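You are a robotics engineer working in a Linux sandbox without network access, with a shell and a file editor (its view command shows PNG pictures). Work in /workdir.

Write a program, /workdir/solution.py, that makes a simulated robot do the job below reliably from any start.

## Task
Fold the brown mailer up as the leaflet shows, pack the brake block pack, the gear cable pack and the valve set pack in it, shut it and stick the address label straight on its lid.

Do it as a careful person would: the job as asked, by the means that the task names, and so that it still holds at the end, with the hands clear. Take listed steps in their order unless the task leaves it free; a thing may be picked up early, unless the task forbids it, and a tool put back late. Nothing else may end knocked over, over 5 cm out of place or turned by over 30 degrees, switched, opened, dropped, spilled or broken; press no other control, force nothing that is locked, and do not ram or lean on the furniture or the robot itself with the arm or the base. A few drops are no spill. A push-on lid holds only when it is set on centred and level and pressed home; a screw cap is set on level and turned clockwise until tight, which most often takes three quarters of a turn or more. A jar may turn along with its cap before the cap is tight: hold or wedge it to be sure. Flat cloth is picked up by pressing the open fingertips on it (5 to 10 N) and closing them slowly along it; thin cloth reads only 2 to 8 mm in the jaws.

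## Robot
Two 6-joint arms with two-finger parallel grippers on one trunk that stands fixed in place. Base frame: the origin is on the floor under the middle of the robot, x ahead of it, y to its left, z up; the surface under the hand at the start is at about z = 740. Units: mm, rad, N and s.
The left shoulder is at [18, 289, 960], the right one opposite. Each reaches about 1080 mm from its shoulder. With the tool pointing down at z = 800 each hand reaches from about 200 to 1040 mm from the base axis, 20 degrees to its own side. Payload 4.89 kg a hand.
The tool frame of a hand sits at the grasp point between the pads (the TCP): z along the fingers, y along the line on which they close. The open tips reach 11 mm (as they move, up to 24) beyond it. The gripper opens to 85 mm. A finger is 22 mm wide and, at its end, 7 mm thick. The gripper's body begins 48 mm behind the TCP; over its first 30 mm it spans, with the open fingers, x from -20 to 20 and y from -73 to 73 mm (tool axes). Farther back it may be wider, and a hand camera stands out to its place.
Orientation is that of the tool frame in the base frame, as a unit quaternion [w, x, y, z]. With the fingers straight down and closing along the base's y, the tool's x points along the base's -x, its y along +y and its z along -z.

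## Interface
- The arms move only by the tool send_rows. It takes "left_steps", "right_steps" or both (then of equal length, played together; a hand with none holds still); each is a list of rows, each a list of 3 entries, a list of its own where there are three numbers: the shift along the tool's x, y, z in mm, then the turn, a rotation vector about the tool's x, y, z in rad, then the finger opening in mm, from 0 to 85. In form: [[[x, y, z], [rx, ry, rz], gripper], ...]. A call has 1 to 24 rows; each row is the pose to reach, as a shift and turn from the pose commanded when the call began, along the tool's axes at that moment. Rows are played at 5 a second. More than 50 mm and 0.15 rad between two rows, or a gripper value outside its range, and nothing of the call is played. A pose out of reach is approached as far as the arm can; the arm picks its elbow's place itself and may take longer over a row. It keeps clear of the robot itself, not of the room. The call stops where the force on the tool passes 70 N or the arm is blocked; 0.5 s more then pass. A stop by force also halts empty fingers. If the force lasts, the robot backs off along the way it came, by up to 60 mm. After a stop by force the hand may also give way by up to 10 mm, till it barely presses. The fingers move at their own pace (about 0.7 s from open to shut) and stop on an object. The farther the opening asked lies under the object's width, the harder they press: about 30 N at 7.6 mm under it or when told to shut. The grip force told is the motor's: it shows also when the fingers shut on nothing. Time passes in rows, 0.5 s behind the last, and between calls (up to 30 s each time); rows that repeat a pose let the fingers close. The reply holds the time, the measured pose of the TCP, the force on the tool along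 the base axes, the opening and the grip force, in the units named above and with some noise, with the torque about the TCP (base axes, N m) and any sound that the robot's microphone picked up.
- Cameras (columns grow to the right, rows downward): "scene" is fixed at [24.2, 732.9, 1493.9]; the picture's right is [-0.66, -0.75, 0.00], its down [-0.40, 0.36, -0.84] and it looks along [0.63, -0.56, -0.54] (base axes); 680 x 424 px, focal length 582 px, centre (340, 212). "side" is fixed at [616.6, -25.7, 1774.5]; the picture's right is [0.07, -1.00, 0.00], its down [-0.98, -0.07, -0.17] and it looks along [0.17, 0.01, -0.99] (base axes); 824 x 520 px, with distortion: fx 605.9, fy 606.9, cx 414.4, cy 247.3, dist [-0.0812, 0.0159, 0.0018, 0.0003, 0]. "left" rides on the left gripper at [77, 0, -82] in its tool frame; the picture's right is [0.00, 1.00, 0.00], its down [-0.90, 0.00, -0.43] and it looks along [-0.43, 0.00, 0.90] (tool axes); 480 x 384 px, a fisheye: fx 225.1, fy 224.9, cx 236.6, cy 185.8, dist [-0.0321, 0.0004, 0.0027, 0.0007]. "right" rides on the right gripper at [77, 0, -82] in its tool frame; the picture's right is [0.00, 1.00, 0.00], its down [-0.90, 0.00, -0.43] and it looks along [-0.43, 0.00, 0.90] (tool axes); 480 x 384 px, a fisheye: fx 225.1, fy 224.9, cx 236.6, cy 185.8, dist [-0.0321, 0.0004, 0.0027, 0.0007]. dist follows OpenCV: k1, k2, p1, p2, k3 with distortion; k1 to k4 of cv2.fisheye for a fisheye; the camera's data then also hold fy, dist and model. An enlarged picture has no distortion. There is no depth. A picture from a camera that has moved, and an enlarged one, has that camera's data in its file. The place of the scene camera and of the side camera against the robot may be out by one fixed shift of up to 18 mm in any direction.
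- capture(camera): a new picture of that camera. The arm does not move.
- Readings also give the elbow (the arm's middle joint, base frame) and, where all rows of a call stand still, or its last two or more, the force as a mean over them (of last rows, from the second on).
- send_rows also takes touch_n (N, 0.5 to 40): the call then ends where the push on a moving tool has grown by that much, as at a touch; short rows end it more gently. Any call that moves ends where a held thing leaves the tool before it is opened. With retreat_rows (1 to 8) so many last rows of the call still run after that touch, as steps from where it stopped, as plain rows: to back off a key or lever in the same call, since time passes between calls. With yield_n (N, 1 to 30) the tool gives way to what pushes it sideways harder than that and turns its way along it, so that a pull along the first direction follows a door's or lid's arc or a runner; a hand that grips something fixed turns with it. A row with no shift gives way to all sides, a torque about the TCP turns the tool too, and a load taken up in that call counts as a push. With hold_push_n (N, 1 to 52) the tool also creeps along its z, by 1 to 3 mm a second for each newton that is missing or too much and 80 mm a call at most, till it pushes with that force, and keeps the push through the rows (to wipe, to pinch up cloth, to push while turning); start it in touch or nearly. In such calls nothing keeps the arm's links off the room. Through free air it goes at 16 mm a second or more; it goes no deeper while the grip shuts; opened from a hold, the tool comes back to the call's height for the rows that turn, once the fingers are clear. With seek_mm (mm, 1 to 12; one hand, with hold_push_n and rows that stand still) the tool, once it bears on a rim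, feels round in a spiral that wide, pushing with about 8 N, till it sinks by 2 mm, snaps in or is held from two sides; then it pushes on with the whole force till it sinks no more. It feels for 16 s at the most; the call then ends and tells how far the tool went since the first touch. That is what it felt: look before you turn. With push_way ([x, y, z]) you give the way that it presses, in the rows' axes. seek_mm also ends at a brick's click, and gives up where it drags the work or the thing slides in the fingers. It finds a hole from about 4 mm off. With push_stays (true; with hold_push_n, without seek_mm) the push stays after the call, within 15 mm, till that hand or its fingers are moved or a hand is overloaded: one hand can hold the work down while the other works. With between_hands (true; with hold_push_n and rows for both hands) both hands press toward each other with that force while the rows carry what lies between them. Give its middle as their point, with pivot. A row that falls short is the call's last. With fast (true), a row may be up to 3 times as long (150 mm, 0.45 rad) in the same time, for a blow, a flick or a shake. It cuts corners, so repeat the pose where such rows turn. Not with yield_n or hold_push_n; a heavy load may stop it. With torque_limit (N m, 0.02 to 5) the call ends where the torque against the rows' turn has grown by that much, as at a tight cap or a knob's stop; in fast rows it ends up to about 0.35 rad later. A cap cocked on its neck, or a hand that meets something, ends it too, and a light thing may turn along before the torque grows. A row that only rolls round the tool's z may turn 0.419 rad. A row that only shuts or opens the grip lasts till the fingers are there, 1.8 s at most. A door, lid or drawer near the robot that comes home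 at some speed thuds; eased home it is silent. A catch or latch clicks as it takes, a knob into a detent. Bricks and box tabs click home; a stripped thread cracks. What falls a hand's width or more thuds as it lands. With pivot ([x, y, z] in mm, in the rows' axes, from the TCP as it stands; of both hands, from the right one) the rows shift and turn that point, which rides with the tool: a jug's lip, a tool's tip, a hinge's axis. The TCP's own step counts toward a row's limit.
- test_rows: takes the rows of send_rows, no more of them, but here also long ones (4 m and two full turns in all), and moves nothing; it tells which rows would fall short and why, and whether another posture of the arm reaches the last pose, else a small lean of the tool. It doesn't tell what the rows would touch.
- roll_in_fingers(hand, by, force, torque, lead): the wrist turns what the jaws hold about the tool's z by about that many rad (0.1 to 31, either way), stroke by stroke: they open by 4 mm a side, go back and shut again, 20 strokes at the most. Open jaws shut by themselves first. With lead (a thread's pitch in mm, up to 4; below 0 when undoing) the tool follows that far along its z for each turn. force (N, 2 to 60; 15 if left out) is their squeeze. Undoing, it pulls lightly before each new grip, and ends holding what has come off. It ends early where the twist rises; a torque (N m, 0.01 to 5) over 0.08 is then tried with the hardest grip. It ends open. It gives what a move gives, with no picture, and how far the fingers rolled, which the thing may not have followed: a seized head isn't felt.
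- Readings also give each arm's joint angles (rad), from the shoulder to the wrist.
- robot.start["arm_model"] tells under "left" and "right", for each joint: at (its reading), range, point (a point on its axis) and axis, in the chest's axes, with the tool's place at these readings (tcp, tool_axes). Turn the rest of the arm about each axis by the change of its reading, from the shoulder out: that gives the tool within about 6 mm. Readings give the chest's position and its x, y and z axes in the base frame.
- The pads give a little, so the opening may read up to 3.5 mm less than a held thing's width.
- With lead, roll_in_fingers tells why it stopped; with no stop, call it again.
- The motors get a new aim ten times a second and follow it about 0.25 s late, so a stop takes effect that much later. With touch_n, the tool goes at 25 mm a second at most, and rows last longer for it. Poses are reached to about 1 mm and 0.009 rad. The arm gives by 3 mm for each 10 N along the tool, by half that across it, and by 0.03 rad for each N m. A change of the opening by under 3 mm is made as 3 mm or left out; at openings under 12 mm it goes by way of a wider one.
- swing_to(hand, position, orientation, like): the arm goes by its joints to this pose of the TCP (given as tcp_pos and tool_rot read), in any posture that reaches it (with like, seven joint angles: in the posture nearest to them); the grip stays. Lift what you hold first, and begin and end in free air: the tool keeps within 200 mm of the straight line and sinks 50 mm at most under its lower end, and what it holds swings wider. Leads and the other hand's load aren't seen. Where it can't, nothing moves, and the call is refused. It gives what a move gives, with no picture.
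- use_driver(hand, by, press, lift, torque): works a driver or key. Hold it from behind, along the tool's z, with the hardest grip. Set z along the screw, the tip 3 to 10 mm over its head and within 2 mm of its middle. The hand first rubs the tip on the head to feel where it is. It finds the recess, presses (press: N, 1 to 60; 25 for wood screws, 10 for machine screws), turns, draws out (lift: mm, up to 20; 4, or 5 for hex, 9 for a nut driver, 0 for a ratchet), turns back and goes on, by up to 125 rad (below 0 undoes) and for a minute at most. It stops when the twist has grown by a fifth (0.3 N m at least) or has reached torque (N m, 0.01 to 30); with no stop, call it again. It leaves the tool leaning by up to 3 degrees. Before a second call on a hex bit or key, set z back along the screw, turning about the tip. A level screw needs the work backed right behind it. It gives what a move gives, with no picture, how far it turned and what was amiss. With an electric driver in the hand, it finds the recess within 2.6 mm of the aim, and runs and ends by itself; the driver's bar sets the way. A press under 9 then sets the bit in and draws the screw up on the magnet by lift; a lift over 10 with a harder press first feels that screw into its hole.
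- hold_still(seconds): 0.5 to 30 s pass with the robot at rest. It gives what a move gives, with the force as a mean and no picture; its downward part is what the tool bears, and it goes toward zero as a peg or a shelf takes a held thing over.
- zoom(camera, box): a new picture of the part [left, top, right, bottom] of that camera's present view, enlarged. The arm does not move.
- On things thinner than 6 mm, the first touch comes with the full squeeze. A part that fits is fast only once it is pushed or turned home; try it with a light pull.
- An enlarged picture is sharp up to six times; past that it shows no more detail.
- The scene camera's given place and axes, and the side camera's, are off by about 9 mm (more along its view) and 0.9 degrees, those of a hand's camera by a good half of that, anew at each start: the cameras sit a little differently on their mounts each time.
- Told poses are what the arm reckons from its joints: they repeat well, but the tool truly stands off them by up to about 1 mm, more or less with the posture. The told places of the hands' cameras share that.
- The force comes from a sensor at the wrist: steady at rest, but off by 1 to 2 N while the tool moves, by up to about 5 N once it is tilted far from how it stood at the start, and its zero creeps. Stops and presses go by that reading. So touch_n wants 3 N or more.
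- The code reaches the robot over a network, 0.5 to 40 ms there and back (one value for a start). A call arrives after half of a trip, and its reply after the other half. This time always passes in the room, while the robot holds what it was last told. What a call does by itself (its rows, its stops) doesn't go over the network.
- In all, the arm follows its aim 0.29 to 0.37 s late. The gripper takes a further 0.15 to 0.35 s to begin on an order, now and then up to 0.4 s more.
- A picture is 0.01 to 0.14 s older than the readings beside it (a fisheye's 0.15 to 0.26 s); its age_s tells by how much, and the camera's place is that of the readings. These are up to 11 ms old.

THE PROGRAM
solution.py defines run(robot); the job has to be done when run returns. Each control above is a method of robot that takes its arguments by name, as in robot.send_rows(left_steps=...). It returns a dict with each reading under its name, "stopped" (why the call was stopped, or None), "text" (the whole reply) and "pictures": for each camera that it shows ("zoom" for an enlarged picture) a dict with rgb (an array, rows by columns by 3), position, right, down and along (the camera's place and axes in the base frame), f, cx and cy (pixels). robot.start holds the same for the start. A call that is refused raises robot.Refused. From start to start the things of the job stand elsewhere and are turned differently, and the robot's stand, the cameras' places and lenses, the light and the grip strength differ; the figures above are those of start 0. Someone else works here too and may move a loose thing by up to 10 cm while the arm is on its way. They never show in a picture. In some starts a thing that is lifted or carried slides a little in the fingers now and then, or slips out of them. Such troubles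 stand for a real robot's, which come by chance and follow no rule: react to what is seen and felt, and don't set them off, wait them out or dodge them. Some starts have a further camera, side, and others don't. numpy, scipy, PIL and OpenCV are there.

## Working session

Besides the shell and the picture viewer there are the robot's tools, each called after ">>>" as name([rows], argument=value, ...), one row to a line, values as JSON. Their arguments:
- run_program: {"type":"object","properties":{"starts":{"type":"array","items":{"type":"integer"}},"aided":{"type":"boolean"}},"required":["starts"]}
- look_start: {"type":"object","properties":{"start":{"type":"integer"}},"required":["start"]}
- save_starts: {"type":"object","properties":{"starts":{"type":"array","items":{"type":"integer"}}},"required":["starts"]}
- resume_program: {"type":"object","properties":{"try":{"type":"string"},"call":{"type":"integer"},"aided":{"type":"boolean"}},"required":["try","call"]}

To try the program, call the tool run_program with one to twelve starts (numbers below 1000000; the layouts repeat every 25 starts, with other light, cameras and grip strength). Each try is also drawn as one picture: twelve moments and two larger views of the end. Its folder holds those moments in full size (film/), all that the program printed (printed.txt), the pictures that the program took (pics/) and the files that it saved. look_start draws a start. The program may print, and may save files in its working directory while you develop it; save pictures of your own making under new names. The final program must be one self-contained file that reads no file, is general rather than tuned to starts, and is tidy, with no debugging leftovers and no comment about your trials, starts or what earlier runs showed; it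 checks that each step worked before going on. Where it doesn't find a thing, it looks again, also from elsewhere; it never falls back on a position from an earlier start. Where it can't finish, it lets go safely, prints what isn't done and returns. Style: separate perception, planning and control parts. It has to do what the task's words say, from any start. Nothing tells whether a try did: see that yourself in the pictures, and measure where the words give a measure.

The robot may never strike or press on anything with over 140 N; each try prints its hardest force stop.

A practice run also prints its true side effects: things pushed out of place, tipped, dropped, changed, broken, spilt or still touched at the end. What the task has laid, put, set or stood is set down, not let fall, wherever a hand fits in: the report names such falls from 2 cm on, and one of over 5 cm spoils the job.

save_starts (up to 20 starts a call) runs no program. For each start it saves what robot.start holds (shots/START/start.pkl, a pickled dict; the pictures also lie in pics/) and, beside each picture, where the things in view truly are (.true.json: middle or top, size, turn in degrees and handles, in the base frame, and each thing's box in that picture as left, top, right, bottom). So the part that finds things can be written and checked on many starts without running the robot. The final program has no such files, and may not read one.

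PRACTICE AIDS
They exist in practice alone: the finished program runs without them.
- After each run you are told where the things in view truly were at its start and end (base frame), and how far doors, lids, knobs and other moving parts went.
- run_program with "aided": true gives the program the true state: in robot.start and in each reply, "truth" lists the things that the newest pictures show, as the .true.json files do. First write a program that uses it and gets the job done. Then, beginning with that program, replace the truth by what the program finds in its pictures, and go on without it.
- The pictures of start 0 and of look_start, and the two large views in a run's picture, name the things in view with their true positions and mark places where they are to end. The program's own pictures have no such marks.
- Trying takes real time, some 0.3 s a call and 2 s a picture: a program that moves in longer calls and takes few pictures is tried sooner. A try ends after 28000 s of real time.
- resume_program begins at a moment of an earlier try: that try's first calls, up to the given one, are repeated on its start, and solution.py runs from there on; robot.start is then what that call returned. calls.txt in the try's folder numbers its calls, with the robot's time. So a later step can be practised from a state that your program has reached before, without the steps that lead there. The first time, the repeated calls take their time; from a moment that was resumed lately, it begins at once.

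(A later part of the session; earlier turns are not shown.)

```bash
cd /workdir && cat dev/tr.py && cat dev/tail_shadow.py && cat dev/tail_resume.py
```

```text
"""python3 dev/tr.py run first last hands names...  (names: fw bw lid row rwt ..., or packs/label)"""
import sys; sys.path.insert(0,'/workdir/dev')
from replay import *
d=glob.glob(f'/workdir/runs/{sys.argv[1]}*')[0]; a,b=map(int,sys.argv[2:4]); H=[h for h in S.HANDS if h[0] in sys.argv[4]]; N=sys.argv[5:]
for r in pickle.load(open(d+'/log.pkl','rb')):
    if not a<=r['n']<=b: continue
    M,F=S.true_mailer(r['truth']); F={S.SHORT(k):v for k,v in F.items()}; o=[]
    for h in H:
        T,A,f,w=r['hands'][h]; tip=lambda T:np.round(S.apply(S.inverse(M)@T,(0,0,S.tip_length(w)))).astype(int).tolist()
        o.append(f"{h[0]}{tip(T)}F{np.round(M[:3,:3].T@f).astype(int).tolist()}w{w:.0f}".replace(' ',''))
    for n in N:
        t=[x for k,x in r['truth'].items() if k.startswith(n)] if n in('brake','gear','valve','address') else None
        o.append(f"{n[:3]}={np.round(S.apply(S.inverse(M),t[0]['centre'])).astype(int).tolist()}y{t[0]['yaw']-S.yaw_of(M):.0f}t{t[0]['tilt']:.0f}".replace(' ','') if t else f'{n}={F.get(n,0):.0f}')
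    print(r['n'],f"{r['t']:.0f}",r['tag'][:18],*o,np.round([*M[:2,3],S.yaw_of(M)]).astype(int).tolist(),(r['stop'] or '')[:30])
# ---- dev only: compare the eyes with the truth, record everything
import hashlib, pickle, time as _time
MODE = globals().get('MODE', 'watch')
TRUTH, RECORD = {}, []
NAMES = {'tuck': 'tuck flap', 'left wing': 'left lid wing', 'right wing': 'right lid wing'}
def SHORT(n): return ''.join(w[0] for w in n.split()) if ' ' in n else n
class Spy:
    def __init__(s, robot):
        s.robot, s.start, s.Refused, s.n, s.t = robot, robot.start, robot.Refused, 0, 0; s.note(robot.start)
    def note(s, r):
        t = r.get('truth') or []
        for x in (t.get('things', []) if isinstance(t, dict) else t): TRUTH[x['name']] = dict(x, n=s.n)
        s.t = r.get('time_s', s.t)
        if r.get('stopped') and 'as much as was asked' not in r['stopped'] and 'left the tool' not in r['stopped']: print(f'  [{s.n}] STOP', r['stopped'][:90])
        for l in r.get('text', '').split('\n'):
            if 'heard' in l and 'heard: click' not in l: print(f'  [{s.n}]', l[:100])
        return r
    def __getattr__(s, name):
        def call(**k):
            s.n += 1
            return s.note(getattr(s.robot, name)(**k))
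        return call
def true_mailer(T=None):
    T = T or TRUTH
    if 'brown mailer' not in T: return None
    t = T['brown mailer']; M = planar(*t['centre'][:2], t['yaw'], TABLE)
    F = {n: T['brown mailer ' + NAMES.get(n, n)]['now'] for n in PANELS if 'brown mailer ' + NAMES.get(n, n) in T}
    if t['tilt'] > 5:
        F['base'] = t['tilt']; M = M @ shift(y=-(54 - 54 * sin_cos(t['tilt'])[1]))
    return M, F
def true_thing(name, T=None):
    t = (T or TRUTH).get(name)
    return None if t is None else planar(*t['centre'][:2], t['yaw'], t['centre'][2] - t['size'][2] / 2)
def pose_error(A, B, sym=360):
    D = inverse(B) @ A
    return np.array([D[0, 3], D[1, 3], (yaw_of(D) + sym / 2) % sym - sym / 2])
def fmt(e): return '(%.1f %.1f %.1f)' % tuple(e)
_shot = Eyes.shot
def shot(self, camera, picture, balls):
    s = _shot(self, camera, picture, balls)
    s.meta = (camera, {k: v for k, v in picture.items() if k != 'rgb'}, hashlib.sha1(np.ascontiguousarray(picture['rgb']).tobytes()).hexdigest(), balls.astype(np.float32))
    return s
Eyes.shot = shot
def shadow(name):
    real = getattr(Eyes, name)
    def method(self, shots, *args):
        mounts = dict(self.mounts); t0 = _time.process_time()
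        got = real(self, shots, *args); dt = _time.process_time() - t0
        RECORD.append(dict(method=name, n=SPY.n, shots=[s.meta for s in shots], mounts=mounts, truth=dict(TRUTH),
                           args=[a.name if isinstance(a, Pack) else a for a in args]))
        extra, bad, want = '', got is None, None
        if name in ('flat_mailer', 'calibrate', 'mailer') and true_mailer():
            M, F = true_mailer(); want = (M, F) if name == 'mailer' else M
            if got is not None:
                e = pose_error(got[0] if name == 'mailer' else got, M); extra = fmt(e)
                bad = max(abs(e[:2])) > (40 if name == 'flat_mailer' else 4) or abs(e[2]) > (12 if name == 'flat_mailer' else 2.5)
                if name == 'mailer':
                    d = {n: got[1].get(n, 0) - F.get(n, 0) for n in PANELS if n in F or n == 'base'}
                    extra += ' ' + ' '.join(f'{SHORT(n)}={got[1].get(n, 0):.0f}/{F.get(n, 0):.0f}' for n in d if abs(d[n]) > 6)
                    bad |= any(abs(v) > 12 for n, v in d.items() if n in args[2] and args[2][n] > 5)
            if name == 'mailer':
                want = (M, {**args[1][0], 'base': 0, **F}); plain = [g for g in args[1] if not g['base']]
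                if len(plain) > 1: extra += ' | true ' + ' '.join(f'{SHORT(n)}={F.get(n, 0):.0f}' for n in plain[0] if plain[0][n] != plain[-1].get(n))
        elif name in ('pack', 'label_on_stand', 'label_near'):
            want = true_thing(args[0].name if name == 'pack' else 'address label')
            if got is not None and want is not None:
                e = pose_error(got, want, 180 if name == 'pack' else 360); extra = fmt(e)
                bad = max(abs(e[:2])) > 6 or abs(e[2]) > 6
            if name == 'pack': extra += ' ' + args[0].name[:4]
        if bad or VERBOSE: print(f'  [{SPY.n}] {"BAD " if bad else ""}{name}', 'NONE' if got is None else '', extra, f'{dt:.0f}s' if dt > 3 else '')
        return want if bad and MODE == 'fallback' and want is not None else got
    setattr(Eyes, name, method)
VERBOSE = globals().get('VERBOSE', False)
for _n in [n for n in vars(Eyes) if not n.startswith('_') and n not in ('shot', 'search_mailer') and callable(vars(Eyes)[n]) and not isinstance(vars(Eyes)[n], staticmethod)]: shadow(_n)
LOG = []
_send = Rig.send
def send(self, *a):
    try: return _send(self, *a)
    finally:
        import inspect
        tag = '/'.join([f.function for f in inspect.stack(0)[2:6] if f.function not in ('run', 'play', 'action', '<lambda>', 'work', 'move', 'traced', 'g')][:2])
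        LOG.append(dict(n=SPY.n, t=SPY.t, tag=tag, truth=dict(TRUTH), stop=self.reading['stopped'], hands={h: (self.measured(h), self.aim[h], self.reading[h + '_contact_force'], self.width(h)) for h in HANDS}))
Rig.send = send
_steps = Job.steps
def steps(self):
    def wrap(name, f):
        def g():
            print(f'[{SPY.n}]', name.split()[0], name.split()[-2][:5], end='; ')
            try: f()
            finally: pickle.dump(RECORD, open('record.pkl', 'wb')); pickle.dump(LOG, open('log.pkl', 'wb'))
        return g
    return [(n, wrap(n, f)) for n, f in _steps(self)]
Job.steps = steps
_run = run
def run(robot):
    global SPY
    SPY = Spy(robot)
    _run(SPY)
    print(f'[{SPY.n}] t={SPY.t:.0f} end')
# ---- dev only: rebuild the job's state at a moment of an earlier try
import glob, json
TRACE = []
def trace(job):
    rig = job.rig; M, F = true_mailer()
    tips = ' '.join(f"{h[0]}{np.round(apply(inverse(M) @ rig.measured(h), (0, 0, tip_length(rig.width(h))))).astype(int).tolist()}F{np.round(M[:3, :3].T @ rig.reading[h + '_contact_force']).astype(int).tolist()}w{rig.width(h):.0f}".replace(' ', '') for h in TRACE_HANDS)
    print(f'   {SPY.n}', tips, TRUTH['brown mailer']['centre'][:2], TRUTH['brown mailer']['yaw'], ' '.join(f'{SHORT(n)}={F.get(n, 0):.0f}' for n in TRACE))
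TRACE_HANDS = ['right']
def resumed(robot, run_name, call):
    global SPY
    d = glob.glob(f'/workdir/runs/{run_name}*')[0]; start = int(d.split('start')[-1])
    R = [r for r in pickle.load(open(d + '/record.pkl', 'rb')) if r['n'] <= call]
    TRUTH.update(R[-1]['truth']); RECORD.extend(R)
    SPY = Spy(robot); SPY.n = call
    first = pickle.load(open(f'/workdir/shots/{start % 25}/start.pkl', 'rb'))
    SPY.start = {**first, **SPY.hold_still(seconds=0.5)}
    job = Job(SPY); job.eyes.mounts = R[-1]['mounts']
    for h in HANDS:
        if job.rig.opening[h] < 2: job.rig.opening[h] = 0
    job.mailer, job.folds = true_mailer()
    job.packs = {p: true_thing(p.name) for p in PACKS}; job.label = true_thing('address label')
    e = min((590, 640, 690), key=lambda v: abs(v - json.load(open('/workdir/dev/layouts.json'))[str(start % 25)]['edge'][1]))
    job.room = Room(planar(e, 0, -90, TABLE)); job.rig.table_front = e; job.eyes.wood = table_face(job.room.edge)
    job.station = job.room.station(job.room.along(job.mailer))
    send = job.rig.send
    def traced(*a):
        try: return send(*a)
        finally:
            if TRACE: trace(job)
    job.rig.send = traced
    return job
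def finish(job, first):
    steps = job.steps(); k = [n for n, _ in steps].index(first)
    for n, f in steps[k:]:
        try: f()
        except Trouble as t:
            print('Stopped:', t); break
    print(f'[{SPY.n}] t={SPY.t:.0f} end')
```

```bash
cd /workdir && export OMP_NUM_THREADS=1; python3 dev/tr.py 093_start109 412 445 rl address lid bw; cat runs/093_start109/printed.txt | tail -12; ls runs/093_start109 runs/093_start109/film; ls runs/093_start109/pics | tail -12
```

```text
412 898 attempt l[-98,-6,60]F[0,-2,20]w62 r[0,-41,133]F[0,0,1]w67 add=[-275,127,60]y0t0 lid=91 bw=91 [656, 0, -90] 
413 900 go_home/attempt l[-112,-7,137]F[2,0,0]w59 r[9,-40,155]F[0,0,1]w62 add=[-275,127,60]y0t0 lid=91 bw=91 [656, 0, -90] stopped in row 3 (left hand): 
414 903 go_home/attempt l[-235,-35,190]F[2,-1,1]w0 r[235,-35,190]F[0,1,0]w0 add=[-275,127,60]y0t0 lid=91 bw=91 [656, 0, -90] 
418 907 cruise/take_label l[-275,105,151]F[0,-2,0]w0 r[235,-35,190]F[0,1,0]w0 add=[-275,127,60]y0t0 lid=91 bw=91 [656, 0, -90] 
421 915 take_label/stick_l l[-275,102,66]F[3,0,4]w0 r[234,-35,190]F[0,0,1]w0 add=[-275,128,66]y0t0 lid=91 bw=91 [656, 0, -90] 
422 919 take_label/stick_l l[-275,109,154]F[2,-3,-2]w0 r[234,-35,190]F[0,1,1]w0 add=[-276,131,140]y0t32 lid=91 bw=91 [656, 0, -90] 
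423 922 present_label/stic l[18,-17,144]F[2,-3,-2]w0 r[234,-35,190]F[0,1,1]w0 add=[18,5,131]y0t32 lid=91 bw=91 [656, 0, -90] 
426 926 present_label/stic l[18,-17,108]F[2,-3,-2]w0 r[54,65,175]F[0,0,0]w0 add=[18,5,94]y-1t32 lid=91 bw=91 [656, 0, -90] 
429 931 stick_label l[18,-26,69]F[4,-3,-2]w0 r[54,65,175]F[0,1,0]w0 add=[18,0,68]y1t2 lid=91 bw=91 [656, 0, -90] 
430 935 stick_label l[18,-26,69]F[2,-3,-4]w0 r[17,26,62]F[0,0,6]w0 add=[17,0,67]y1t4 lid=91 bw=91 [656, 0, -90] 
431 939 stick_label l[-131,-91,148]F[3,-3,-2]w20 r[18,27,61]F[1,1,6]w0 add=[16,-13,67]y3t88 lid=91 bw=91 [655, 0, -90] 
432 944 stick_label l[-124,-114,148]F[2,-3,-1]w20 r[27,-28,66]F[1,0,19]w0 add=[25,-45,76]y0t92 lid=92 bw=86 [682, 10, -88] 
433 949 stick_label l[-114,-109,148]F[2,-3,-2]w20 r[26,-32,71]F[0,1,0]w0 add=[27,-47,78]y0t92 lid=92 bw=85 [661, 5, -96] 
434 954 go_home/stick_labe l[-225,-63,190]F[2,0,0]w0 r[243,-14,190]F[-1,1,0]w0 add=[28,-46,78]y0t91 lid=92 bw=85 [661, 5, -96] 
[0] find the; [40] bring the; [89] fold front; [118] fold back; [148] fold the; [180] fold side; [251] put packs; Starting a step over: stopped in row 10 (right hand): the held thing left the tool; the commanded pose is now the measured one
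  [297] BAD pack NONE  gear 
Starting a step over: stopped in row 13 (right hand): the held thing left the tool; the commanded pose is now the measured one
  [337] BAD pack NONE  valv 
[362] fold the; [402] shut the; [417] stick label;   [439] BAD label_near NONE  
Stopped: the label is not seen to lie straight on the lid. Not done: stick the label on.
[440] t=957 end
runs/093_start109:
calls.txt
film
film.png
log.pkl
pics
printed.txt
record.pkl
solution.py

runs/093_start109/film:
00_0s.png
01_35s.png
02_70s.png
03_96s.png
04_139s.png
05_210s.png
06_301s.png
07_425s.png
08_599s.png
09_705s.png
10_826s.png
11_957s.png
479_right.json
479_right.png
482_right.json
482_right.png
490_left.json
490_left.png
491_right.json
491_right.png
492_left.json
492_left.png
493_right.json
493_right.png
```

```bash
cd /workdir && cat src/5_job.py
```

```text
# ======================================================================================
# The job: its steps, each checked and tried again if need be
# ======================================================================================

TRIES = 4
CRUISE_HEIGHT = 260
SHUTTING = (SHUT, {'lid': 70, 'tuck': 90}, {'lid': 48, 'tuck': 70})


def both(name, angle):
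    return {f'{side} {name}': angle for side in HANDS}


def uprighting(side):
    """The right side is closed first, and from then on it holds the long walls."""
    return plan_uprighting() if side == 'right' else []


class Job:
    """Keeps what is known of the things, and does the steps of the job."""

    def __init__(self, robot):
        self.rig = Rig(robot)
        self.eyes = Eyes()
        self.room = None
        self.mailer, self.folds = None, {}
        self.station = None
        self.packs = {}
        self.label = None
        self.carried = None

    def steps(self):
        return [('find the things', self.survey),
                ('bring the mailer to the edge of the table', self.bring_to_edge),
                ('fold the front wall', self.fold_front_wall),
                ('fold the back wall', self.fold_back_wall),
                ('fold the ears', self.fold_ears),
                ('fold the side walls', self.fold_side_walls),
                ('put the packs in', self.pack_all),
                ('fold the wings and the tuck', self.fold_lid),
                ('shut the lid', self.shut_lid),
                ('stick the label on', self.stick_label)]

    # ---- Looking

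    def shots(self, cameras=HANDS):
        pictures = {camera: self.rig.picture(camera) for camera in cameras}
        return [self.eyes.shot(camera, picture, self.rig.balls()) for camera, picture in pictures.items()]

    def stance(self):
        """A frame near the mailer, square to the robot, in which the places to look from are given."""
        x, y = (720, 0) if self.mailer is None else self.mailer[:2, 3]
        return planar(np.clip(x, 620, 760), np.clip(y, -120, 120), -90, TABLE)

    def home(self, hand):
        return path([self.stance() @ for_hand(hand, HOME)], opening=0)

    def rise(self, hand, height):
        """The hand's way up to a height: back along its own axis until it is over the walls, then straight up."""
        back = drawn_back(self.rig.aim[hand], 100)
        back = back if self.rig.reaches(hand, back) else self.rig.aim[hand]
        return path([back, raised(back, max(0, TABLE + height - back[2, 3]))])

    def go_home(self, hands=HANDS):
        """The hands rise, then go to the sides of the mailer. Neither may be under or round anything."""
        self.rig.move({hand: self.rise(hand, 170) + self.home(hand) for hand in hands})

    def views(self, hands=HANDS):
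        """Shots from one lookout after the other, for as long as they are asked for."""
        for lookout, hand in product(LOOKOUTS, hands):
            self.rig.move({hand: path([self.stance() @ for_hand(hand, lookout)])})
            shots = self.shots([hand])
            self.rig.move({hand: self.home(hand)})
            yield shots

    def find(self, what, detect, shots, hands=HANDS):
        """What detect finds in the shots, or else in further ones from elsewhere."""
        found = detect(shots)
        if found is None:
            self.go_home(hands)
            for more in self.views(hands):
                found = detect(more)
                if found is not None:
                    break
            else:
                raise Trouble(f'the {what} is not to be seen')
        return found

    def find_label(self, shots):
        """Look from close by at whatever may be the label's stand, in the shots or else in further ones."""
        for more in chain([shots], self.views(['left'])):
            for stand in self.eyes.stands(more):
                view = planar(stand[0, 3] - 32, stand[1, 3], -90, TABLE + LABEL_HEIGHT + 15) @ LABEL_VIEW
                if self.rig.reaches('left', drawn_back(view, CRUISE_HEIGHT)) and self.rig.reaches('left', view):
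                    self.cruise('left', view, 0)
                    label = self.eyes.label_on_stand(self.shots(['left']), stand)
                    if label is not None:
                        return label
            self.go_home(['left'])
        raise Trouble('the label is not to be seen')

    def look(self, guesses=(), hands=HANDS):
        """Measure the mailer's pose and folds. guesses are changes that its folds may have undergone."""
        loose = dict.fromkeys(springy(self.folds), 4)
        loose.update({name: 15 for guess in guesses for name in guess})
        guesses = [{**self.folds, **guess, 'base': 0} for guess in (*guesses, {})]
        # While the back wall is bent only a little, the lid may lie flat and hold the base up.
        guesses += [{**folds, 'base': folds['back wall']} for folds in guesses if 10 < folds.get('back wall', 0) < 60]
        self.mailer, self.folds = self.find(
            'mailer', lambda shots: self.eyes.mailer(shots, self.mailer, guesses, loose), self.shots(hands), hands)

    def survey(self):
        """Find all the things, calibrate the hands' cameras on the flat mailer and feel for the table's edge."""
        start = [self.eyes.shot(camera, self.rig.robot.start['pictures'][camera], self.rig.balls())
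                 for camera in (*HANDS, 'scene')]
        for _ in range(TRIES):
            self.mailer = self.find('mailer', self.eyes.flat_mailer, start)
            self.go_home()
            start = self.shots()
            shots = start + [shot for more in self.views() for shot in more]
            mailer = self.eyes.calibrate(shots, self.find('mailer', self.eyes.flat_mailer, start))
            if mailer is not None:
                break
        else:
            raise Trouble('the views of the mailer do not agree')
        self.mailer = mailer
        for pack in PACKS:
            self.packs[pack] = self.find(pack.name, lambda some: self.eyes.pack(some, pack), shots)
        self.label = self.find_label(shots)
        self.go_home(['left'])
        left, right = (self.feel_edge(hand) for hand in HANDS)
        yaw = np.degrees(np.arctan2(*(right - left)[1::-1]))
        self.room = Room(planar(np.interp(0, [right[1], left[1]], [right[0], left[0]]), 0, yaw, TABLE))
        self.rig.table_front = min(left[0], right[0])
        self.eyes.wood = table_face(self.room.edge)

    def feel_edge(self, hand):
        """A point on the table's front edge, beside the mailer."""
        points = solid_points(mailer_solids(self.mailer, {}))
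        front = points[points[:, 0] < points[:, 0].min() + 110, 1]
        y = max(front.max() + 45, 150) if hand == 'left' else min(front.min() - 45, -150)

        def probe(x, z):
            return tool((x, y, TABLE + z), attitude(0, 0, 180))

        for x in points[:, 0].min() - np.array([60, 130, 200]):
            x = min(x, 620)
            self.rig.move({hand: path([probe(x, 130), probe(x, 30)])})
            if not self.rig.feel(hand, probe(x, -12)) and self.rig.feel(hand, probe(x + 260, -12)):
                edge = self.rig.measured(hand)[0, 3] + 11
                self.rig.move({hand: path([probe(edge - 40, -12), probe(edge - 40, 130)]) + self.home(hand)})
                return np.array([edge, y])
            self.rig.move({hand: path([raised(self.rig.aim[hand], 130)])})
        raise Trouble('the edge of the table is not to be felt')

    # ---- Moving the mailer and shoving packs

    def handy(self, stations, erected):
        """Those stations at which the arms have reach to spare, or else all of them."""
        far = [(hand, shift(y=14) @ frame) for hand, frames in farthest_poses(erected).items() for frame in frames]
        return [station for station in stations
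                if all(self.rig.reaches(hand, station @ frame) for hand, frame in far)] or stations

    def bring_to_edge(self):
        stations = self.handy(self.room.folding_stations(), erected=False)
        route, blocking = self.room.plan(self.mailer, self.packs, self.label, stations)
        self.station = route[-1]
        for _ in range(2):
            if not blocking:
                break
            sweep = self.room.sweep(route)
            for pack in sorted(blocking, key=lambda pack: -self.room.along(self.packs[pack])):
                self.shove(pack, lambda spot: not self.room.in_the_way(
                    route, sweep, solid_points([(spot, pack.slab)]), 28))
            self.go_home()
            self.look()
            route, blocking = self.room.plan(self.mailer, self.packs, self.label, [self.station])
        for goal in route[1:-1]:
            self.drag(goal, lambda: self.room.length(self.mailer, goal) < 25)
        self.seat(exactly=True)

    def seated(self, exactly):
        """Whether the mailer is at its station: exactly so where its sides are to overhang as planned."""
        sides = np.array([(-142, -55, 0), (142, -55, 0)])
        along, depth, _ = np.abs(apply(inverse(self.station) @ self.mailer, sides) - sides).max(axis=0)
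        return along < 20 and depth < (6 if exactly else 16)

    def seat(self, exactly=False):
        """Bring the mailer to its station, if it is not there and its lid is not in the way."""
        if self.folds.get('front wall', 0) < 60:
            self.drag(self.station, lambda: self.seated(exactly))
            return
        for _ in range(TRIES):
            if self.seated(exactly) or self.folds.get('lid', 0) > 35:
                return
            self.slide()
        raise Trouble('the mailer does not stay where it is put')

    def drag(self, goal, arrived):
        """Drag the flat mailer with two fingertips."""
        for _ in range(4 * TRIES):
            if arrived():
                return
            tracks = self.room.stroke(self.mailer, goal, self.folds)
            poses = {hand: [fingertip(point, DOWN, attitude(10, 180, 180)) for point in track]
                     for hand, track in tracks.items()}
            self.rig.move({hand: path([raised(poses[hand][0], z) for z in (110, 30)]) for hand in HANDS})
            self.rig.move({hand: path([raised(poses[hand][0], 2)], 10) for hand in HANDS})
            self.rig.move({hand: path([raised(poses[hand][0], -4)], 3, wait=0.4)
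                           + path([raised(frame, -4) for frame in poses[hand]], wait=0.4)
                           + path([raised(poses[hand][-1], 15)], 10) for hand in HANDS})
            self.mailer = self.room.leg(self.mailer, goal, [min(1, 110 / self.room.length(self.mailer, goal))])[0]
            self.go_home()
            self.look()
        raise Trouble('the mailer does not follow the fingers')

    def slide(self):
        """Slide the mailer to its station by its front wall."""
        here = self.mailer @ panel_frames(self.folds)['base'] @ FRONT_PINCH
        there = self.station @ FRONT_PINCH
        self.rig.move({'right': path([drawn_back(here, 190), here @ shift(z=-35)], opening=44)})
        if not self.rig.feel('right', here):
            self.rig.grip('right', 0)
            if self.rig.width('right') > 1:
                self.rig.move({'right': path([there], 15, wait=0.4)})
                self.mailer = self.station
            self.rig.grip('right', 44)
        self.go_home()
        self.look()

    def cruise(self, hand, target, opening):
        """Go to a pose from above, passing over the open lid."""
        here = self.rig.aim[hand]
        if np.linalg.norm((target - here)[:2, 3]) > 30:
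            height = CRUISE_HEIGHT if self.folds.get('back wall', 0) > 10 > self.folds.get('lid', 0) else 130
            self.rig.move({hand: self.rise(hand, height) + path([drawn_back(target, height), target], opening=opening)})
        else:
            self.rig.move({hand: path([target], opening=opening)})

    def free_for_hand(self, pack, frame, opening):
        """Whether the right hand reaches a pose at the pack, and can come down to it clear of the other things."""
        card = solid_points(mailer_solids(self.mailer, self.folds))[::3]
        card = card[card[:, 2] > TABLE + 12]
        others = [solid_points([(place, other.slab)]) for other, place in self.packs.items() if other is not pack]
        way = [frame, *(drawn_back(raised(frame, 70), height) for height in span(100, CRUISE_HEIGHT, 40))]
        return (all(hand_gap(frame, opening, points) > -6 for points in others)
                and all(hand_gap(place, opening, card) > 8 for place in way)
                and all(self.rig.reaches('right', place) for place in (way[0], way[1], way[-1])))

    def sight(self, pack):
        """Look for a pack from where the right hand is. Tells whether it lies where it was thought to."""
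        before, shots = self.packs[pack], self.shots(['right'])
        found = self.eyes.pack(shots, pack, around(before))
        self.packs[pack] = found if found is not None else self.find(
            pack.name, lambda some: self.eyes.pack(some, pack), shots)
        return found is not None and any(np.less(apart(before, end), (20, 12)).all() for end in grips(pack, found))

    def shove(self, pack, suits):
        """Drag a pack with the fingertips until it lies at a place that suits. Tells whether it does."""
        for _ in range(2 * TRIES):
            start = self.packs[pack]
            if suits(start):
                return True
            press = next((frame for frame in shoving_poses(pack, start) if self.free_for_hand(pack, frame, 0)), None)
            if press is None:
                break
            self.cruise('right', raised(press, 70), 0)
            if not self.sight(pack):
                continue
            flat = [solid for solid in mailer_solids(self.mailer, self.folds) if solid[0][2, 2] > 0.99]
            start, press = self.packs[pack], shift(*(self.packs[pack] - start)[:3, 3]) @ press
            spot = self.room.parking(pack, self.packs, flat, suits)
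            if spot is None:
                break
            way = (spot - start)[:3, 3]
            way *= min(1 + 12 / np.linalg.norm(way), 70 / np.linalg.norm(way))
            self.rig.move({'right': path([raised(press, 20)])})
            idle = self.rig.lift_force('right')
            if self.rig.feel('right', raised(press, -5)):
                self.rig.bear_down('right', 9, idle)
                end = shift(*way * OVERDRAG) @ self.rig.aim['right']
                self.rig.move({'right': path([end], 10, wait=0.4)})
                self.packs[pack] = shift(*way) @ start
            self.rig.move({'right': path([raised(self.rig.aim['right'], 75)], 20)})
            self.sight(pack)
        return False

    # ---- Folding

    def play(self, hand, waypoints, side='right'):
        """Run a path that is given in the mailer's frame, mirrored if it is for the left side."""
        waypoints = [point._replace(pose=for_hand(side, point.pose)) for point in waypoints]
        self.rig.move({hand: placed(self.mailer, waypoints)})

    def confirm(self, hand):
        """Look once more, with this hand's camera, just before the mailer is worked on."""
        before = self.mailer
        self.look(hands=[hand])
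        distance, angle = apart(before, self.mailer)
        if distance > 10 or angle > 4:
            raise Trouble('the mailer has moved')

    def hold(self, hold, side='right'):
        """Press the mailer on the table with the hand from the other side."""
        hand, spot = OTHER[side], self.mailer @ for_hand(side, hold.pose)
        self.rig.move({hand: path([raised(spot, 130), raised(spot, 70)], opening=hold.opening)})
        idle = self.rig.lift_force(hand)
        if not self.rig.feel(hand, raised(spot, -6)) or self.rig.measured(hand)[2, 3] > spot[2, 3] + 8:
            raise Trouble('the mailer is not under the fingers')
        self.rig.bear_down(hand, hold.force, idle)

    def let_go(self):
        """Set down what is carried, and take both hands off whatever they are at and out of the way."""
        if self.carried is not None and self.holds(self.carried):
            here = self.rig.aim['right']
            self.rig.feel('right', raised(here, TABLE + 24 - here[2, 3]))
            self.rig.grip('right', self.carried.width + 8)
        self.carried = None
        pinching = [hand for hand in HANDS if self.rig.opening[hand] == 0 and self.rig.width(hand) > 1]
        for hand in pinching:
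            self.rig.grip(hand, self.rig.width(hand) + 25)
        self.rig.move({hand: path([self.rig.aim[hand] @ shift(z=-70)], 15) for hand in HANDS
                       if self.rig.aim[hand][2, 3] < TABLE + 200 or hand in pinching})
        self.go_home()

    def attempt(self, action, *arguments):
        """Do an action, and take the hands clear however it went."""
        try:
            action(*arguments)
            self.go_home()
        except Trouble as trouble:
            print(f'Starting a step over: {trouble}')
            self.let_go()

    def work(self, action, outcomes, wanted, exactly=False, sure=lambda: True):
        """Do an action on the mailer until the wanted folds are seen to lie in their ranges, and sure agrees.

        outcomes are the changes of its folds that the action may bring, the intended one first.
        """
        def amiss():
            off = [name for name, (low, high) in wanted.items() if not low <= self.folds.get(name, 0) <= high]
            return off or ([] if sure() else list(wanted))

        for tries in range(TRIES):
            if not amiss():
                return
            self.seat(exactly or tries > 0)
            self.attempt(action)
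            self.look(outcomes)
        for name in amiss():
            raise Trouble(f'the {name} does not hold as it should; it stands at {self.folds.get(name, 0):.0f} degrees')

    def held(self, hold, plan, side='right'):
        """An action: one hand holds the mailer down while the other runs the path that plan gives."""
        def action():
            self.hold(hold, side)
            self.confirm(side)
            self.play(side, plan(), side)
        return action

    def fold_front_wall(self):
        self.work(self.held(BACK_WALL_HOLD, plan_back_crease),
                  [{'back wall': 27}], {'back wall': (18, 50)}, exactly=True)
        self.work(self.held(FLAT_HOLD, plan_front_wall),
                  [{'front wall': 94, **both('front ear', -42)}, {'front wall': 68}, {'front wall': 40}],
                  {'front wall': (80, 110)}, exactly=True)

    def fold_back_wall(self):
        def from_rest(hold, plan):
            return self.held(hold, lambda: plan(self.folds['back wall']))

        self.work(from_rest(BASE_HOLD, plan_back_lift), [{'back wall': 41}], {'back wall': (34, 170)})
        self.work(from_rest(SIDE_HOLD, plan_back_wall),
                  [{'back wall': 90, 'lid': 0, **both('back ear', -30)}, {'back wall': 142}, {'back wall': 65}],
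                  {'back wall': (82, 170)})
        self.work(from_rest(SIDE_HOLD, plan_back_freeing), [{'back wall': 90, 'lid': 0}], {'back wall': (76, 108)})

    def fold_ears(self):
        for side in ('right', 'left'):
            self.fold_ear_pair(side)

    def fold_ear_pair(self, side):
        ears = {end: f'{side} {end} ear' for end in ('back', 'front')}

        def plan():
            return [point for end, ear in ears.items() if self.folds[ear] < 60
                    for point in plan_ear(end, self.folds[f'{end} wall'], self.folds[ear])]

        self.work(self.held(INSIDE_HOLD, plan, side),
                  [dict.fromkeys(ears.values(), 82), *({ear: 82} for ear in ears.values())],
                  dict.fromkeys(ears.values(), (60, 110)))

    def fold_side_walls(self):
        for side in ('right', 'left'):
            self.crease_side(side)
            self.close_side(side)

    def crease_side(self, side):
        outer = f'{side} outer wall'
        waypoints = uprighting(side) + plan_side_crease()
        self.work(self.held(FIRM_INSIDE_HOLD, lambda: waypoints, side),
                  [{outer: 30, 'front wall': 90, 'back wall': 90}], {outer: (22, 60)}, exactly=True)

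    def close_side(self, side):
        outer, top, inner = (f'{side} {name}' for name in ('outer wall', 'wall top', 'inner wall'))

        def plan():
            if self.folds.get(top, 0) + self.folds.get(inner, 0) < 35:
                return plan_side_wall(self.folds[outer])
            return uprighting(side) + plan_side_retake(self.folds[outer])

        def latched():
            return 'click' in self.rig.heard

        def close():
            self.held(FIRM_INSIDE_HOLD, plan, side)()
            for reach in (96, 99, 102):
                self.play(side, plan_tabs(reach), side)
                if latched():
                    break
            self.play(side, plan_side_press(), side)

        closed = {outer: 90, top: 87, inner: 93, f'{side} front ear': 90, f'{side} back ear': 90}
        self.rig.heard = ''
        self.work(close, [closed, {outer: 50, top: 37, inner: 65}, {outer: 41, top: 48, inner: 22}, {outer: 46}],
                  {outer: (82, 98)}, sure=latched)
        self.folds.update({**closed, 'front wall': 90, 'back wall': 89.5})

    # ---- Packing

    def grip_for(self, pack, frame):
        """The pack's pose as seen from an end from which the hand can take it, or None."""
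        return next((end for end in grips(pack, frame)
                     if self.free_for_hand(pack, end @ pack_grip(pack), pack.width + 18)), None)

    def pick(self, pack):
        """Take a pack from the table. Gives the pose at which it lay."""
        for _ in range(2 * TRIES):
            if not self.shove(pack, lambda spot: self.grip_for(pack, spot) is not None):
                break
            self.cruise('right', raised(self.grip_for(pack, self.packs[pack]) @ pack_grip(pack), 60), pack.width + 18)
            end = self.grip_for(pack, self.packs[pack]) if self.sight(pack) else None
            if end is None:
                continue
            grip = end @ pack_grip(pack)
            self.rig.move({'right': path([raised(grip, 25)], 20)})
            if not self.rig.feel('right', grip):
                self.rig.grip('right', pack.width - 8)
                if self.holds(pack):
                    self.carried = pack
                    return end
                self.rig.grip('right', pack.width + 18)
            self.rig.move({'right': path([raised(grip, 60)], 20)})
        raise Trouble(f'the {pack.name} is not to be gripped')

    def holds(self, pack):
        return self.rig.squeeze('right') > 5 and abs(self.rig.width('right') - pack.width) < 5

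    def put_in(self, pack):
        def carry(frames, step):
            waypoints = path([self.mailer @ frame @ pack_grip(pack) for frame in frames], step)
            self.rig.move({'right': waypoints}, still_held=lambda: self.holds(pack))
            if not self.holds(pack):
                raise Trouble(f'the {pack.name} has slipped out')

        carry(plan_carry(pack, inverse(self.mailer) @ self.pick(pack)), 30)
        self.look(hands=['left'])
        above, inside = above_slot(pack), pack_in_box(pack)
        carry([above, blend(above, inside, 0.6)], 12)
        self.rig.feel('right', self.mailer @ inside @ pack_grip(pack))
        self.rig.grip('right', pack.width + 5)
        self.carried = None
        self.play('right', path([above @ pack_grip(pack)], 15))

    def is_in(self, pack):
        self.play('right', path([BOX_VIEW]))
        frame = self.eyes.pack(self.shots(['right']), pack, around(self.mailer, 90), CARD)
        self.go_home(['right'])
        if frame is None:
            return False
        x, y, _ = np.abs(solid_points([(inverse(self.mailer) @ frame, pack.slab)])).max(axis=0)
        return x < 88 and y < 58

    def pack_all(self):
        self.station = self.handy(self.room.packing_stations(self.packs, self.label), erected=True)[0]
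        for pack in PACKS:
            for _ in range(TRIES):
                self.seat()
                self.attempt(self.put_in, pack)
                self.look()
                if self.is_in(pack):
                    del self.packs[pack]
                    break
                self.packs[pack] = self.find(pack.name, lambda some: self.eyes.pack(some, pack), self.shots())
            else:
                raise Trouble(f'the {pack.name} is not in the box')

    # ---- Shutting

    def fold_lid(self):
        def upright():
            self.play('right', path([raised(WALL_PINCH, 90), raised(WALL_PINCH, 30)], opening=40))
            self.confirm('left')
            self.play('right', path([WALL_PINCH], 10) + path([WALL_PINCH], opening=0, wait=FINGER_TIME))
            self.play('left', plan_lid_uprighting(self.folds['lid']) + plan_lid_release())
            self.play('right', path([WALL_PINCH], opening=40, wait=FINGER_TIME) + path([raised(WALL_PINCH, 70)]))

        def wing(side):
            def action():
                self.play(OTHER[side], plan_lid_pinch(self.folds['lid']), side)
                self.confirm(side)
                self.play(side, plan_wing(), side)
                self.play(OTHER[side], plan_lid_release(), side)
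            return action

        self.work(upright, [{'lid': 0}], {'lid': (-10, 12)})
        for side in ('right', 'left'):
            name = f'{side} wing'
            self.work(wing(side), [{name: 91}, {name: 50}], {name: (80, 110)})
        self.work(self.held(RIM_HOLD, lambda: plan_tuck(self.folds['lid'])),
                  [{'lid': 20, 'tuck': 46}, {'tuck': 46}], {'lid': (8, 45), 'tuck': (32, 90)})

    def shut_lid(self):
        self.work(self.held(RIM_HOLD, lambda: plan_shutting(self.folds['lid'], self.folds['tuck'])),
                  SHUTTING, {'lid': (78, 98)})
        self.folds.update(SHUT)

    # ---- Labelling

    def take_label(self):
        """Peel the label off its stand, once it is seen to lie still there."""
        for _ in range(TRIES):
            before = self.label
            self.cruise('left', before @ LABEL_VIEW, 0)
            shots = self.shots(['left'])
            found = self.eyes.label_on_stand(shots, before @ STAND_FOOT[0])
            self.label = found if found is not None else self.find_label(shots)
            if apart(before, self.label)[0] < 25:
                self.rig.move({'left': placed(self.label, plan_label_nip() + plan_label_peel())})
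                return
        raise Trouble('the label does not stay where it is seen')

    def present_label(self):
        """Bring the label over the lid. Gives how far it sits askew in the jaws, or None if it is not in them."""
        self.rig.move({'left': path([raised(self.mailer @ LABEL_SPOT @ laying(LABEL_DROOP), 50)], 30)})
        self.look(hands=['right'])
        spot = raised(self.mailer @ LABEL_SPOT, 14)
        self.rig.move({'left': path([spot @ laying(LABEL_DROOP)], 15), 'right': path([self.mailer @ LID_VIEW])})
        label = self.eyes.label_near(self.shots(['right']), spot @ DROOPING, IN_JAWS)
        if label is None:
            return None
        askew = inverse(spot @ DROOPING) @ label
        return planar(*askew[:2, 3], yaw_of(askew))

    def stick_label(self):
        for _ in range(TRIES):
            self.take_label()
            askew = self.present_label()
            if askew is not None:
                break
            self.go_home()
        else:
            raise Trouble('the label is not to be gripped')
        spot = self.mailer @ LABEL_SPOT
        self.rig.move({'left': placed(spot @ inverse(askew), plan_laying())})
        self.rig.move({'right': placed(spot, plan_thumb())})
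        self.rig.move({'left': placed(spot @ inverse(askew), plan_label_release())})
        self.rig.move({'right': placed(spot, plan_dabs())})
        self.go_home()
        self.look(SHUTTING)
        self.shut_lid()
        label = self.eyes.label_near(self.shots(), self.mailer @ LABEL_SPOT, ON_TABLE)
        if label is None or abs(yaw_of(inverse(self.mailer) @ label)) > 8:
            raise Trouble('the label is not seen to lie straight on the lid')


def run(robot):
    job = Job(robot)
    steps = job.steps()
    for index, (_, step) in enumerate(steps):
        try:
            step()
        except (Trouble, robot.Refused) as trouble:
            print(f'Stopped: {trouble}. Not done: {", ".join(name for name, _ in steps[index:])}.')
            try:
                job.let_go()
            except (Trouble, robot.Refused) as more:
                print(f'The hands could not be taken clear: {more}.')
            return
    print('The mailer is folded, packed, shut and labelled.')
```

```bash
cd /workdir && grep -n "Labelling\|label\|LABEL" src/3_planning.py src/1_geometry.py src/2_perception.py | head -60; sed -n '/^# ---- .*[Ll]abel/,$p' src/3_planning.py | head -90
```

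```text
src/3_planning.py:77:LABEL_VIEW = tool((0, -22, 91), attitude(20, -90, -90))
src/3_planning.py:485:# ---- The label
src/3_planning.py:487:LABEL_SPOT = shift(x=18, z=60.4) @ turn((1, 0, 0), 1.3)
src/3_planning.py:488:LABEL_DROOP = 32
src/3_planning.py:489:DROOPING = turn((1, 0, 0), -LABEL_DROOP, (0, 38, 0))
src/3_planning.py:493:    """The jaws above and below the label's lower end."""
src/3_planning.py:497:def plan_label_nip():
src/3_planning.py:503:def plan_label_peel():
src/3_planning.py:508:    """The jaws with the label's far end on the lid and the label rising to them at angle."""
src/3_planning.py:514:    return path([raised(laying(LABEL_DROOP), 10), *map(laying, span(LABEL_DROOP, 8, 3))], 4)
src/3_planning.py:517:def plan_label_release():
src/3_planning.py:527:    """Hold the label's far end down on the lid."""
src/3_planning.py:532:    """Press the label down, spot by spot, from the end that is already stuck."""
src/3_planning.py:623:    def plan(self, mailer, packs, label, stations):
src/3_planning.py:625:        stand = solid_points([(label @ STAND_FOOT[0], STAND_FOOT[1])])[::3]
src/3_planning.py:626:        tall = solid_points([(label, LABEL)])
src/3_planning.py:664:    def packing_stations(self, packs, label):
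src/3_planning.py:665:        """Poses for the erected box, those wholly on the table and well between packs and label first."""
src/3_planning.py:667:        by_label = self.along(label) + 220
src/3_planning.py:669:                        + 3 * max(0, by_label - along) + 0.2 * abs(along))
src/1_geometry.py:1:"""Fold a flat mailer up, put three packs in it, shut it and stick a label on its lid.
src/1_geometry.py:205:# The label's frame lies in its middle, with y towards the top of its print. On its stand,
src/1_geometry.py:206:# the lower end of the label is free.
src/1_geometry.py:207:LABEL = block(50, 76, 0.1)
src/1_geometry.py:208:LABEL_HEIGHT = 60.0
src/1_geometry.py:210:STAND_FOOT = (shift(y=32, z=-LABEL_HEIGHT), block(80, 100, 20))
src/2_perception.py:119:def label_look(shot):
src/2_perception.py:257:def fit_label(look, frame, spread):
src/2_perception.py:258:    """The label's pose near the frame, or None. Its print has edges too, so the barcode picks the right fit."""
src/2_perception.py:264:    fits = [fit_thing([look], frame @ shift(y=y), LABEL, spread, 0.3) for y in (0, -8, 8)]
src/2_perception.py:354:        """Dark patches on the left hand's side that may be the foot of the label's stand, the likeliest first."""
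src/2_perception.py:355:        looks = [label_look(shot) for shot in shots]
src/2_perception.py:361:    def label_on_stand(self, shots, stand):
src/2_perception.py:362:        """The white label over the dark foot of its stand, which lies towards the label's top."""
src/2_perception.py:363:        look, (place, foot), lift = label_look(*shots), STAND_FOOT, (0, 0, LABEL_HEIGHT)
src/2_perception.py:365:        white = grid_on(LABEL, 8, -np.inf, -2) + lift
src/2_perception.py:369:            through = dark + (camera - dark) * (LABEL_HEIGHT - dark[:, 2:]) / (camera[2] - dark[:, 2:])
src/2_perception.py:370:            groups = [(white, 1), (dark[LABEL.distance(through) > 2], -1), (ring, 0.5)]
src/2_perception.py:374:        return fit_label(look, raised(frame, LABEL_HEIGHT), ON_TABLE) if score > 0.55 else None
src/2_perception.py:376:    def label_near(self, shots, frame, spread):
src/2_perception.py:377:        """The label on or over the lid."""
src/2_perception.py:378:        looks = [label_look(shot) for shot in shots]
src/2_perception.py:379:        fits = [fit_thing(looks, frame @ planar(0, 0, yaw), LABEL, spread, 0.2) for yaw in (0, -14, 14)]
src/2_perception.py:381:        white = max(look.vote[look.shot.cover([(frame, LABEL)])].mean() for look in looks)
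# ---- The label

LABEL_SPOT = shift(x=18, z=60.4) @ turn((1, 0, 0), 1.3)
LABEL_DROOP = 32
DROOPING = turn((1, 0, 0), -LABEL_DROOP, (0, 38, 0))


def nip(y=-26.0, z=0.0):
    """The jaws above and below the label's lower end."""
    return tool((0, y, z), attitude(62, -90, 180))


def plan_label_nip():
    start = nip(-66, 4)
    return (path([raised(start @ shift(z=-40), 70), start], opening=30) + path([nip(z=4)], 10)
            + path([nip(z=4)], opening=0, wait=FINGER_TIME))


def plan_label_peel():
    return path([nip(-24, 14), nip(-20, 29), nip(-18, 54)], 5) + path([nip(-18, 94)], 10)


def laying(angle):
    """The jaws with the label's far end on the lid and the label rising to them at angle."""
    sin, cos = sin_cos(angle)
    return nip(38 - 64.5 * cos, 64.5 * sin)


def plan_laying():
    return path([raised(laying(LABEL_DROOP), 10), *map(laying, span(LABEL_DROOP, 8, 3))], 4)


def plan_label_release():
    return (path([raised(laying(8), 3)], opening=20, wait=FINGER_TIME) + path([shift(y=-40, z=3) @ laying(8)], 6)
            + path([shift(-150, -60, 80) @ laying(8)]))


def thumb(y, z):
    return tool((0, y, z), attitude(15, 0, -90))


def plan_thumb():
    """Hold the label's far end down on the lid."""
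    return path([shift(x=40) @ thumb(25, 60), thumb(25, 8)]) + path([thumb(25, -2)], 4, wait=0.6)


def plan_dabs():
    """Press the label down, spot by spot, from the end that is already stuck."""
    waypoints = []
    for y in (25, 11, -3, -17, -30):
        waypoints += path([thumb(y, 12)], 15) + path([thumb(y, -3)], 5, wait=0.6) + path([thumb(y, 12)], 8)
    return waypoints


# ---- Room on the table

def farthest_poses(erected):
    """For each hand, the poses that take most reach, in erecting the box or in shutting it."""
    ear = plan_ear('back', 90, -45)[:4]
    plans = ({'right': plan_tuck(0)[:2], 'left': plan_lid_uprighting(-25)[:2]} if erected else
             {'right': plan_back_lift(22)[:4] + plan_back_release()[8:10] + ear,
              'left': [point._replace(pose=mirrored(point.pose)) for point in ear]})
    return {hand: [point.pose for point in plan] for hand, plan in plans.items()}


OVERHANG = 21
BALANCE = shift(y=55)
OVERDRAG = 1.25
LOW_SWEEP = Slab(rectangle(-255, 255, -120, 30), 0)
HIGH_SWEEP = Slab([(-350, -120), (350, -120), (350, 30), (270, 190), (-270, 190), (-350, 30)], 0)


class Room:
    """Plans where on the table the flat mailer is folded and by which way it is dragged there.

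    edge is a frame on the table's front edge, turned like a mailer whose front is along it.
    """

    CELL, HALF = 4, 100

    def __init__(self, edge):
        self.edge = edge
        cells = np.arange(-self.HALF, self.HALF + 1) * self.CELL
        grid = np.stack(np.meshgrid(cells, cells, indexing='ij'), axis=-1)
        self.field = np.min([panel.slab.distance(grid) for panel in PANELS.values()], axis=0)
        self.corners = np.vstack([panel.slab.rims[0] for panel in PANELS.values()])[::4]

    def station(self, along, inset=0.0):
        """The mailer's pose at a place along the edge, with its front overhanging unless it is inset."""
        return self.edge @ shift(along, 54 - OVERHANG + inset)
```

```bash
cd /workdir && export OMP_NUM_THREADS=1; python3 dev/tr.py 093_start108 380 445 rl address lid | tail -12;  sed -n '420,442p' runs/093_start109/calls.txt | cut -c1-260
```

```text
420 907.6 s capture
421 914.8 s send_rows
422 919.0 s send_rows
423 921.9 s send_rows
424 923.0 s hold_still
425 923.0 s capture
426 926.0 s send_rows
427 927.0 s hold_still
428 927.0 s capture
429 930.6 s send_rows
430 934.9 s send_rows
431 938.9 s send_rows
432 944.4 s send_rows
433 949.3 s send_rows
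434 953.6 s send_rows
435 954.6 s hold_still
436 954.7 s capture
437 954.7 s capture
438 955.1 s capture
439 955.1 s capture
440 956.6 s send_rows
```

View /workdir/runs/093_start109/film/11_957s.png

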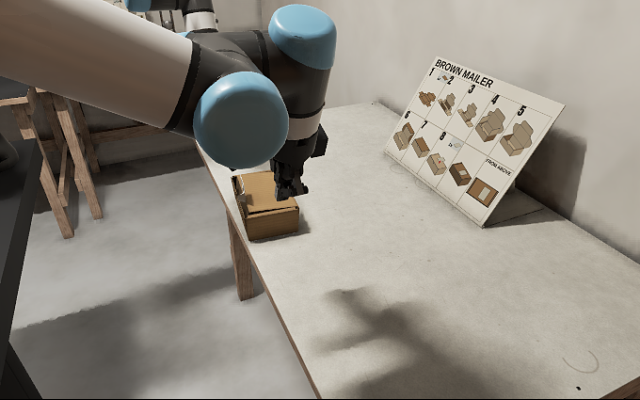

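```bash
cd /workdir && export OMP_NUM_THREADS=1; ls runs/093_start109/pics/*.png | tail -9; python3 - <<'E'
from PIL import Image
import glob
fs=sorted(glob.glob('runs/093_start109/pics/*.png'))[-6:]
ims=[Image.open(f).convert('RGB').resize((640,512)) for f in fs]
W=Image.new('RGB',(1920,1024))
for i,im in enumerate(ims): W.paste(im,((i%3)*640,(i//3)*512))
W.save('pics/t.png'); print(fs)
E
for r in 100 102 103 104 105 106 108; do python3 dev/tr.py 093_start$r 300 445 l address lid | grep stick_label | grep -v "take\|present" | head -4 | tail -3| cut -c1-110; done
```

```text
runs/093_start109/pics/469_left.png
runs/093_start109/pics/470_right.png
runs/093_start109/pics/473_left.png
runs/093_start109/pics/479_right.png
runs/093_start109/pics/482_right.png
runs/093_start109/pics/490_left.png
runs/093_start109/pics/491_right.png
runs/093_start109/pics/492_left.png
runs/093_start109/pics/493_right.png
['runs/093_start109/pics/479_right.png', 'runs/093_start109/pics/482_right.png', 'runs/093_start109/pics/490_left.png', 'runs/093_start109/pics/491_right.png', 'runs/093_start109/pics/492_left.png', 'runs/093_start109/pics/493_right.png']
349 820 stick_label l[16,-26,68]F[-1,3,1]w0 add=[17,1,67]y0t3 lid=91 [654, 20, -90] 
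350 824 stick_label l[-134,-88,147]F[0,2,2]w20 add=[17,-1,61]y0t3 lid=91 [653, 20, -90] 
351 830 stick_label l[-134,-88,147]F[-1,2,2]w20 add=[17,-1,60]y0t3 lid=92 [653, 20, -90] 
376 862 stick_label l[15,-27,68]F[-1,2,-3]w0 add=[16,1,67]y0t1 lid=90 [651, -1, -90] 
377 866 stick_label l[-134,-89,147]F[1,1,-1]w20 add=[16,-1,60]y0t2 lid=92 [651, -1, -90] 
378 872 stick_label l[-135,-89,148]F[2,1,-1]w20 add=[16,-1,60]y0t2 lid=92 [651, -1, -90] 
362 824 stick_label l[16,-28,69]F[-4,3,-2]w0 add=[17,1,67]y1t1 lid=90 [653, 50, -91] 
363 828 stick_label l[-133,-92,148]F[-2,2,-2]w20 add=[18,-1,60]y1t3 lid=91 [651, 50, -91] 
364 834 stick_label l[-132,-91,147]F[-2,2,-2]w20 add=[18,0,60]y1t3 lid=92 [651, 50, -91] 
410 920 stick_label l[15,-28,69]F[0,1,4]w0 add=[16,-2,67]y0t4 lid=91 [703, 60, -91] 
411 924 stick_label l[-135,-86,147]F[0,0,4]w20 add=[15,-3,60]y-1t1 lid=92 [700, 60, -90] 
412 929 stick_label l[-136,-87,147]F[0,0,4]w20 add=[15,-3,60]y-1t3 lid=92 [700, 60, -90] 
386 851 stick_label l[15,-27,68]F[0,2,-2]w0 add=[17,0,67]y1t4 lid=91 [656, 22, -90] 
387 855 stick_label l[-136,-84,148]F[1,0,-1]w20 add=[16,-1,60]y0t3 lid=92 [654, 22, -90] 
388 860 stick_label l[-136,-84,148]F[1,0,0]w20 add=[16,-1,60]y0t3 lid=92 [654, 22, -90] 
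347 799 stick_label l[17,-26,68]F[-1,0,-5]w0 add=[17,1,67]y1t1 lid=91 [655, 40, -90] 
348 803 stick_label l[-131,-91,148]F[0,0,-4]w20 add=[17,0,61]y1t1 lid=91 [654, 40, -90] 
349 808 stick_label l[-131,-91,147]F[0,-1,-4]w20 add=[17,0,60]y1t3 lid=92 [654, 40, -90] 
355 819 stick_label l[18,-27,69]F[-5,1,3]w0 add=[18,0,67]y0t3 lid=91 [653, 9, -90] 
356 823 stick_label l[-132,-88,148]F[-5,0,4]w20 add=[18,-1,61]y0t3 lid=92 [652, 9, -90] 
357 828 stick_label l[-132,-90,148]F[-4,0,4]w20 add=[18,-2,60]y0t3 lid=92 [653, 9, -90] 
```

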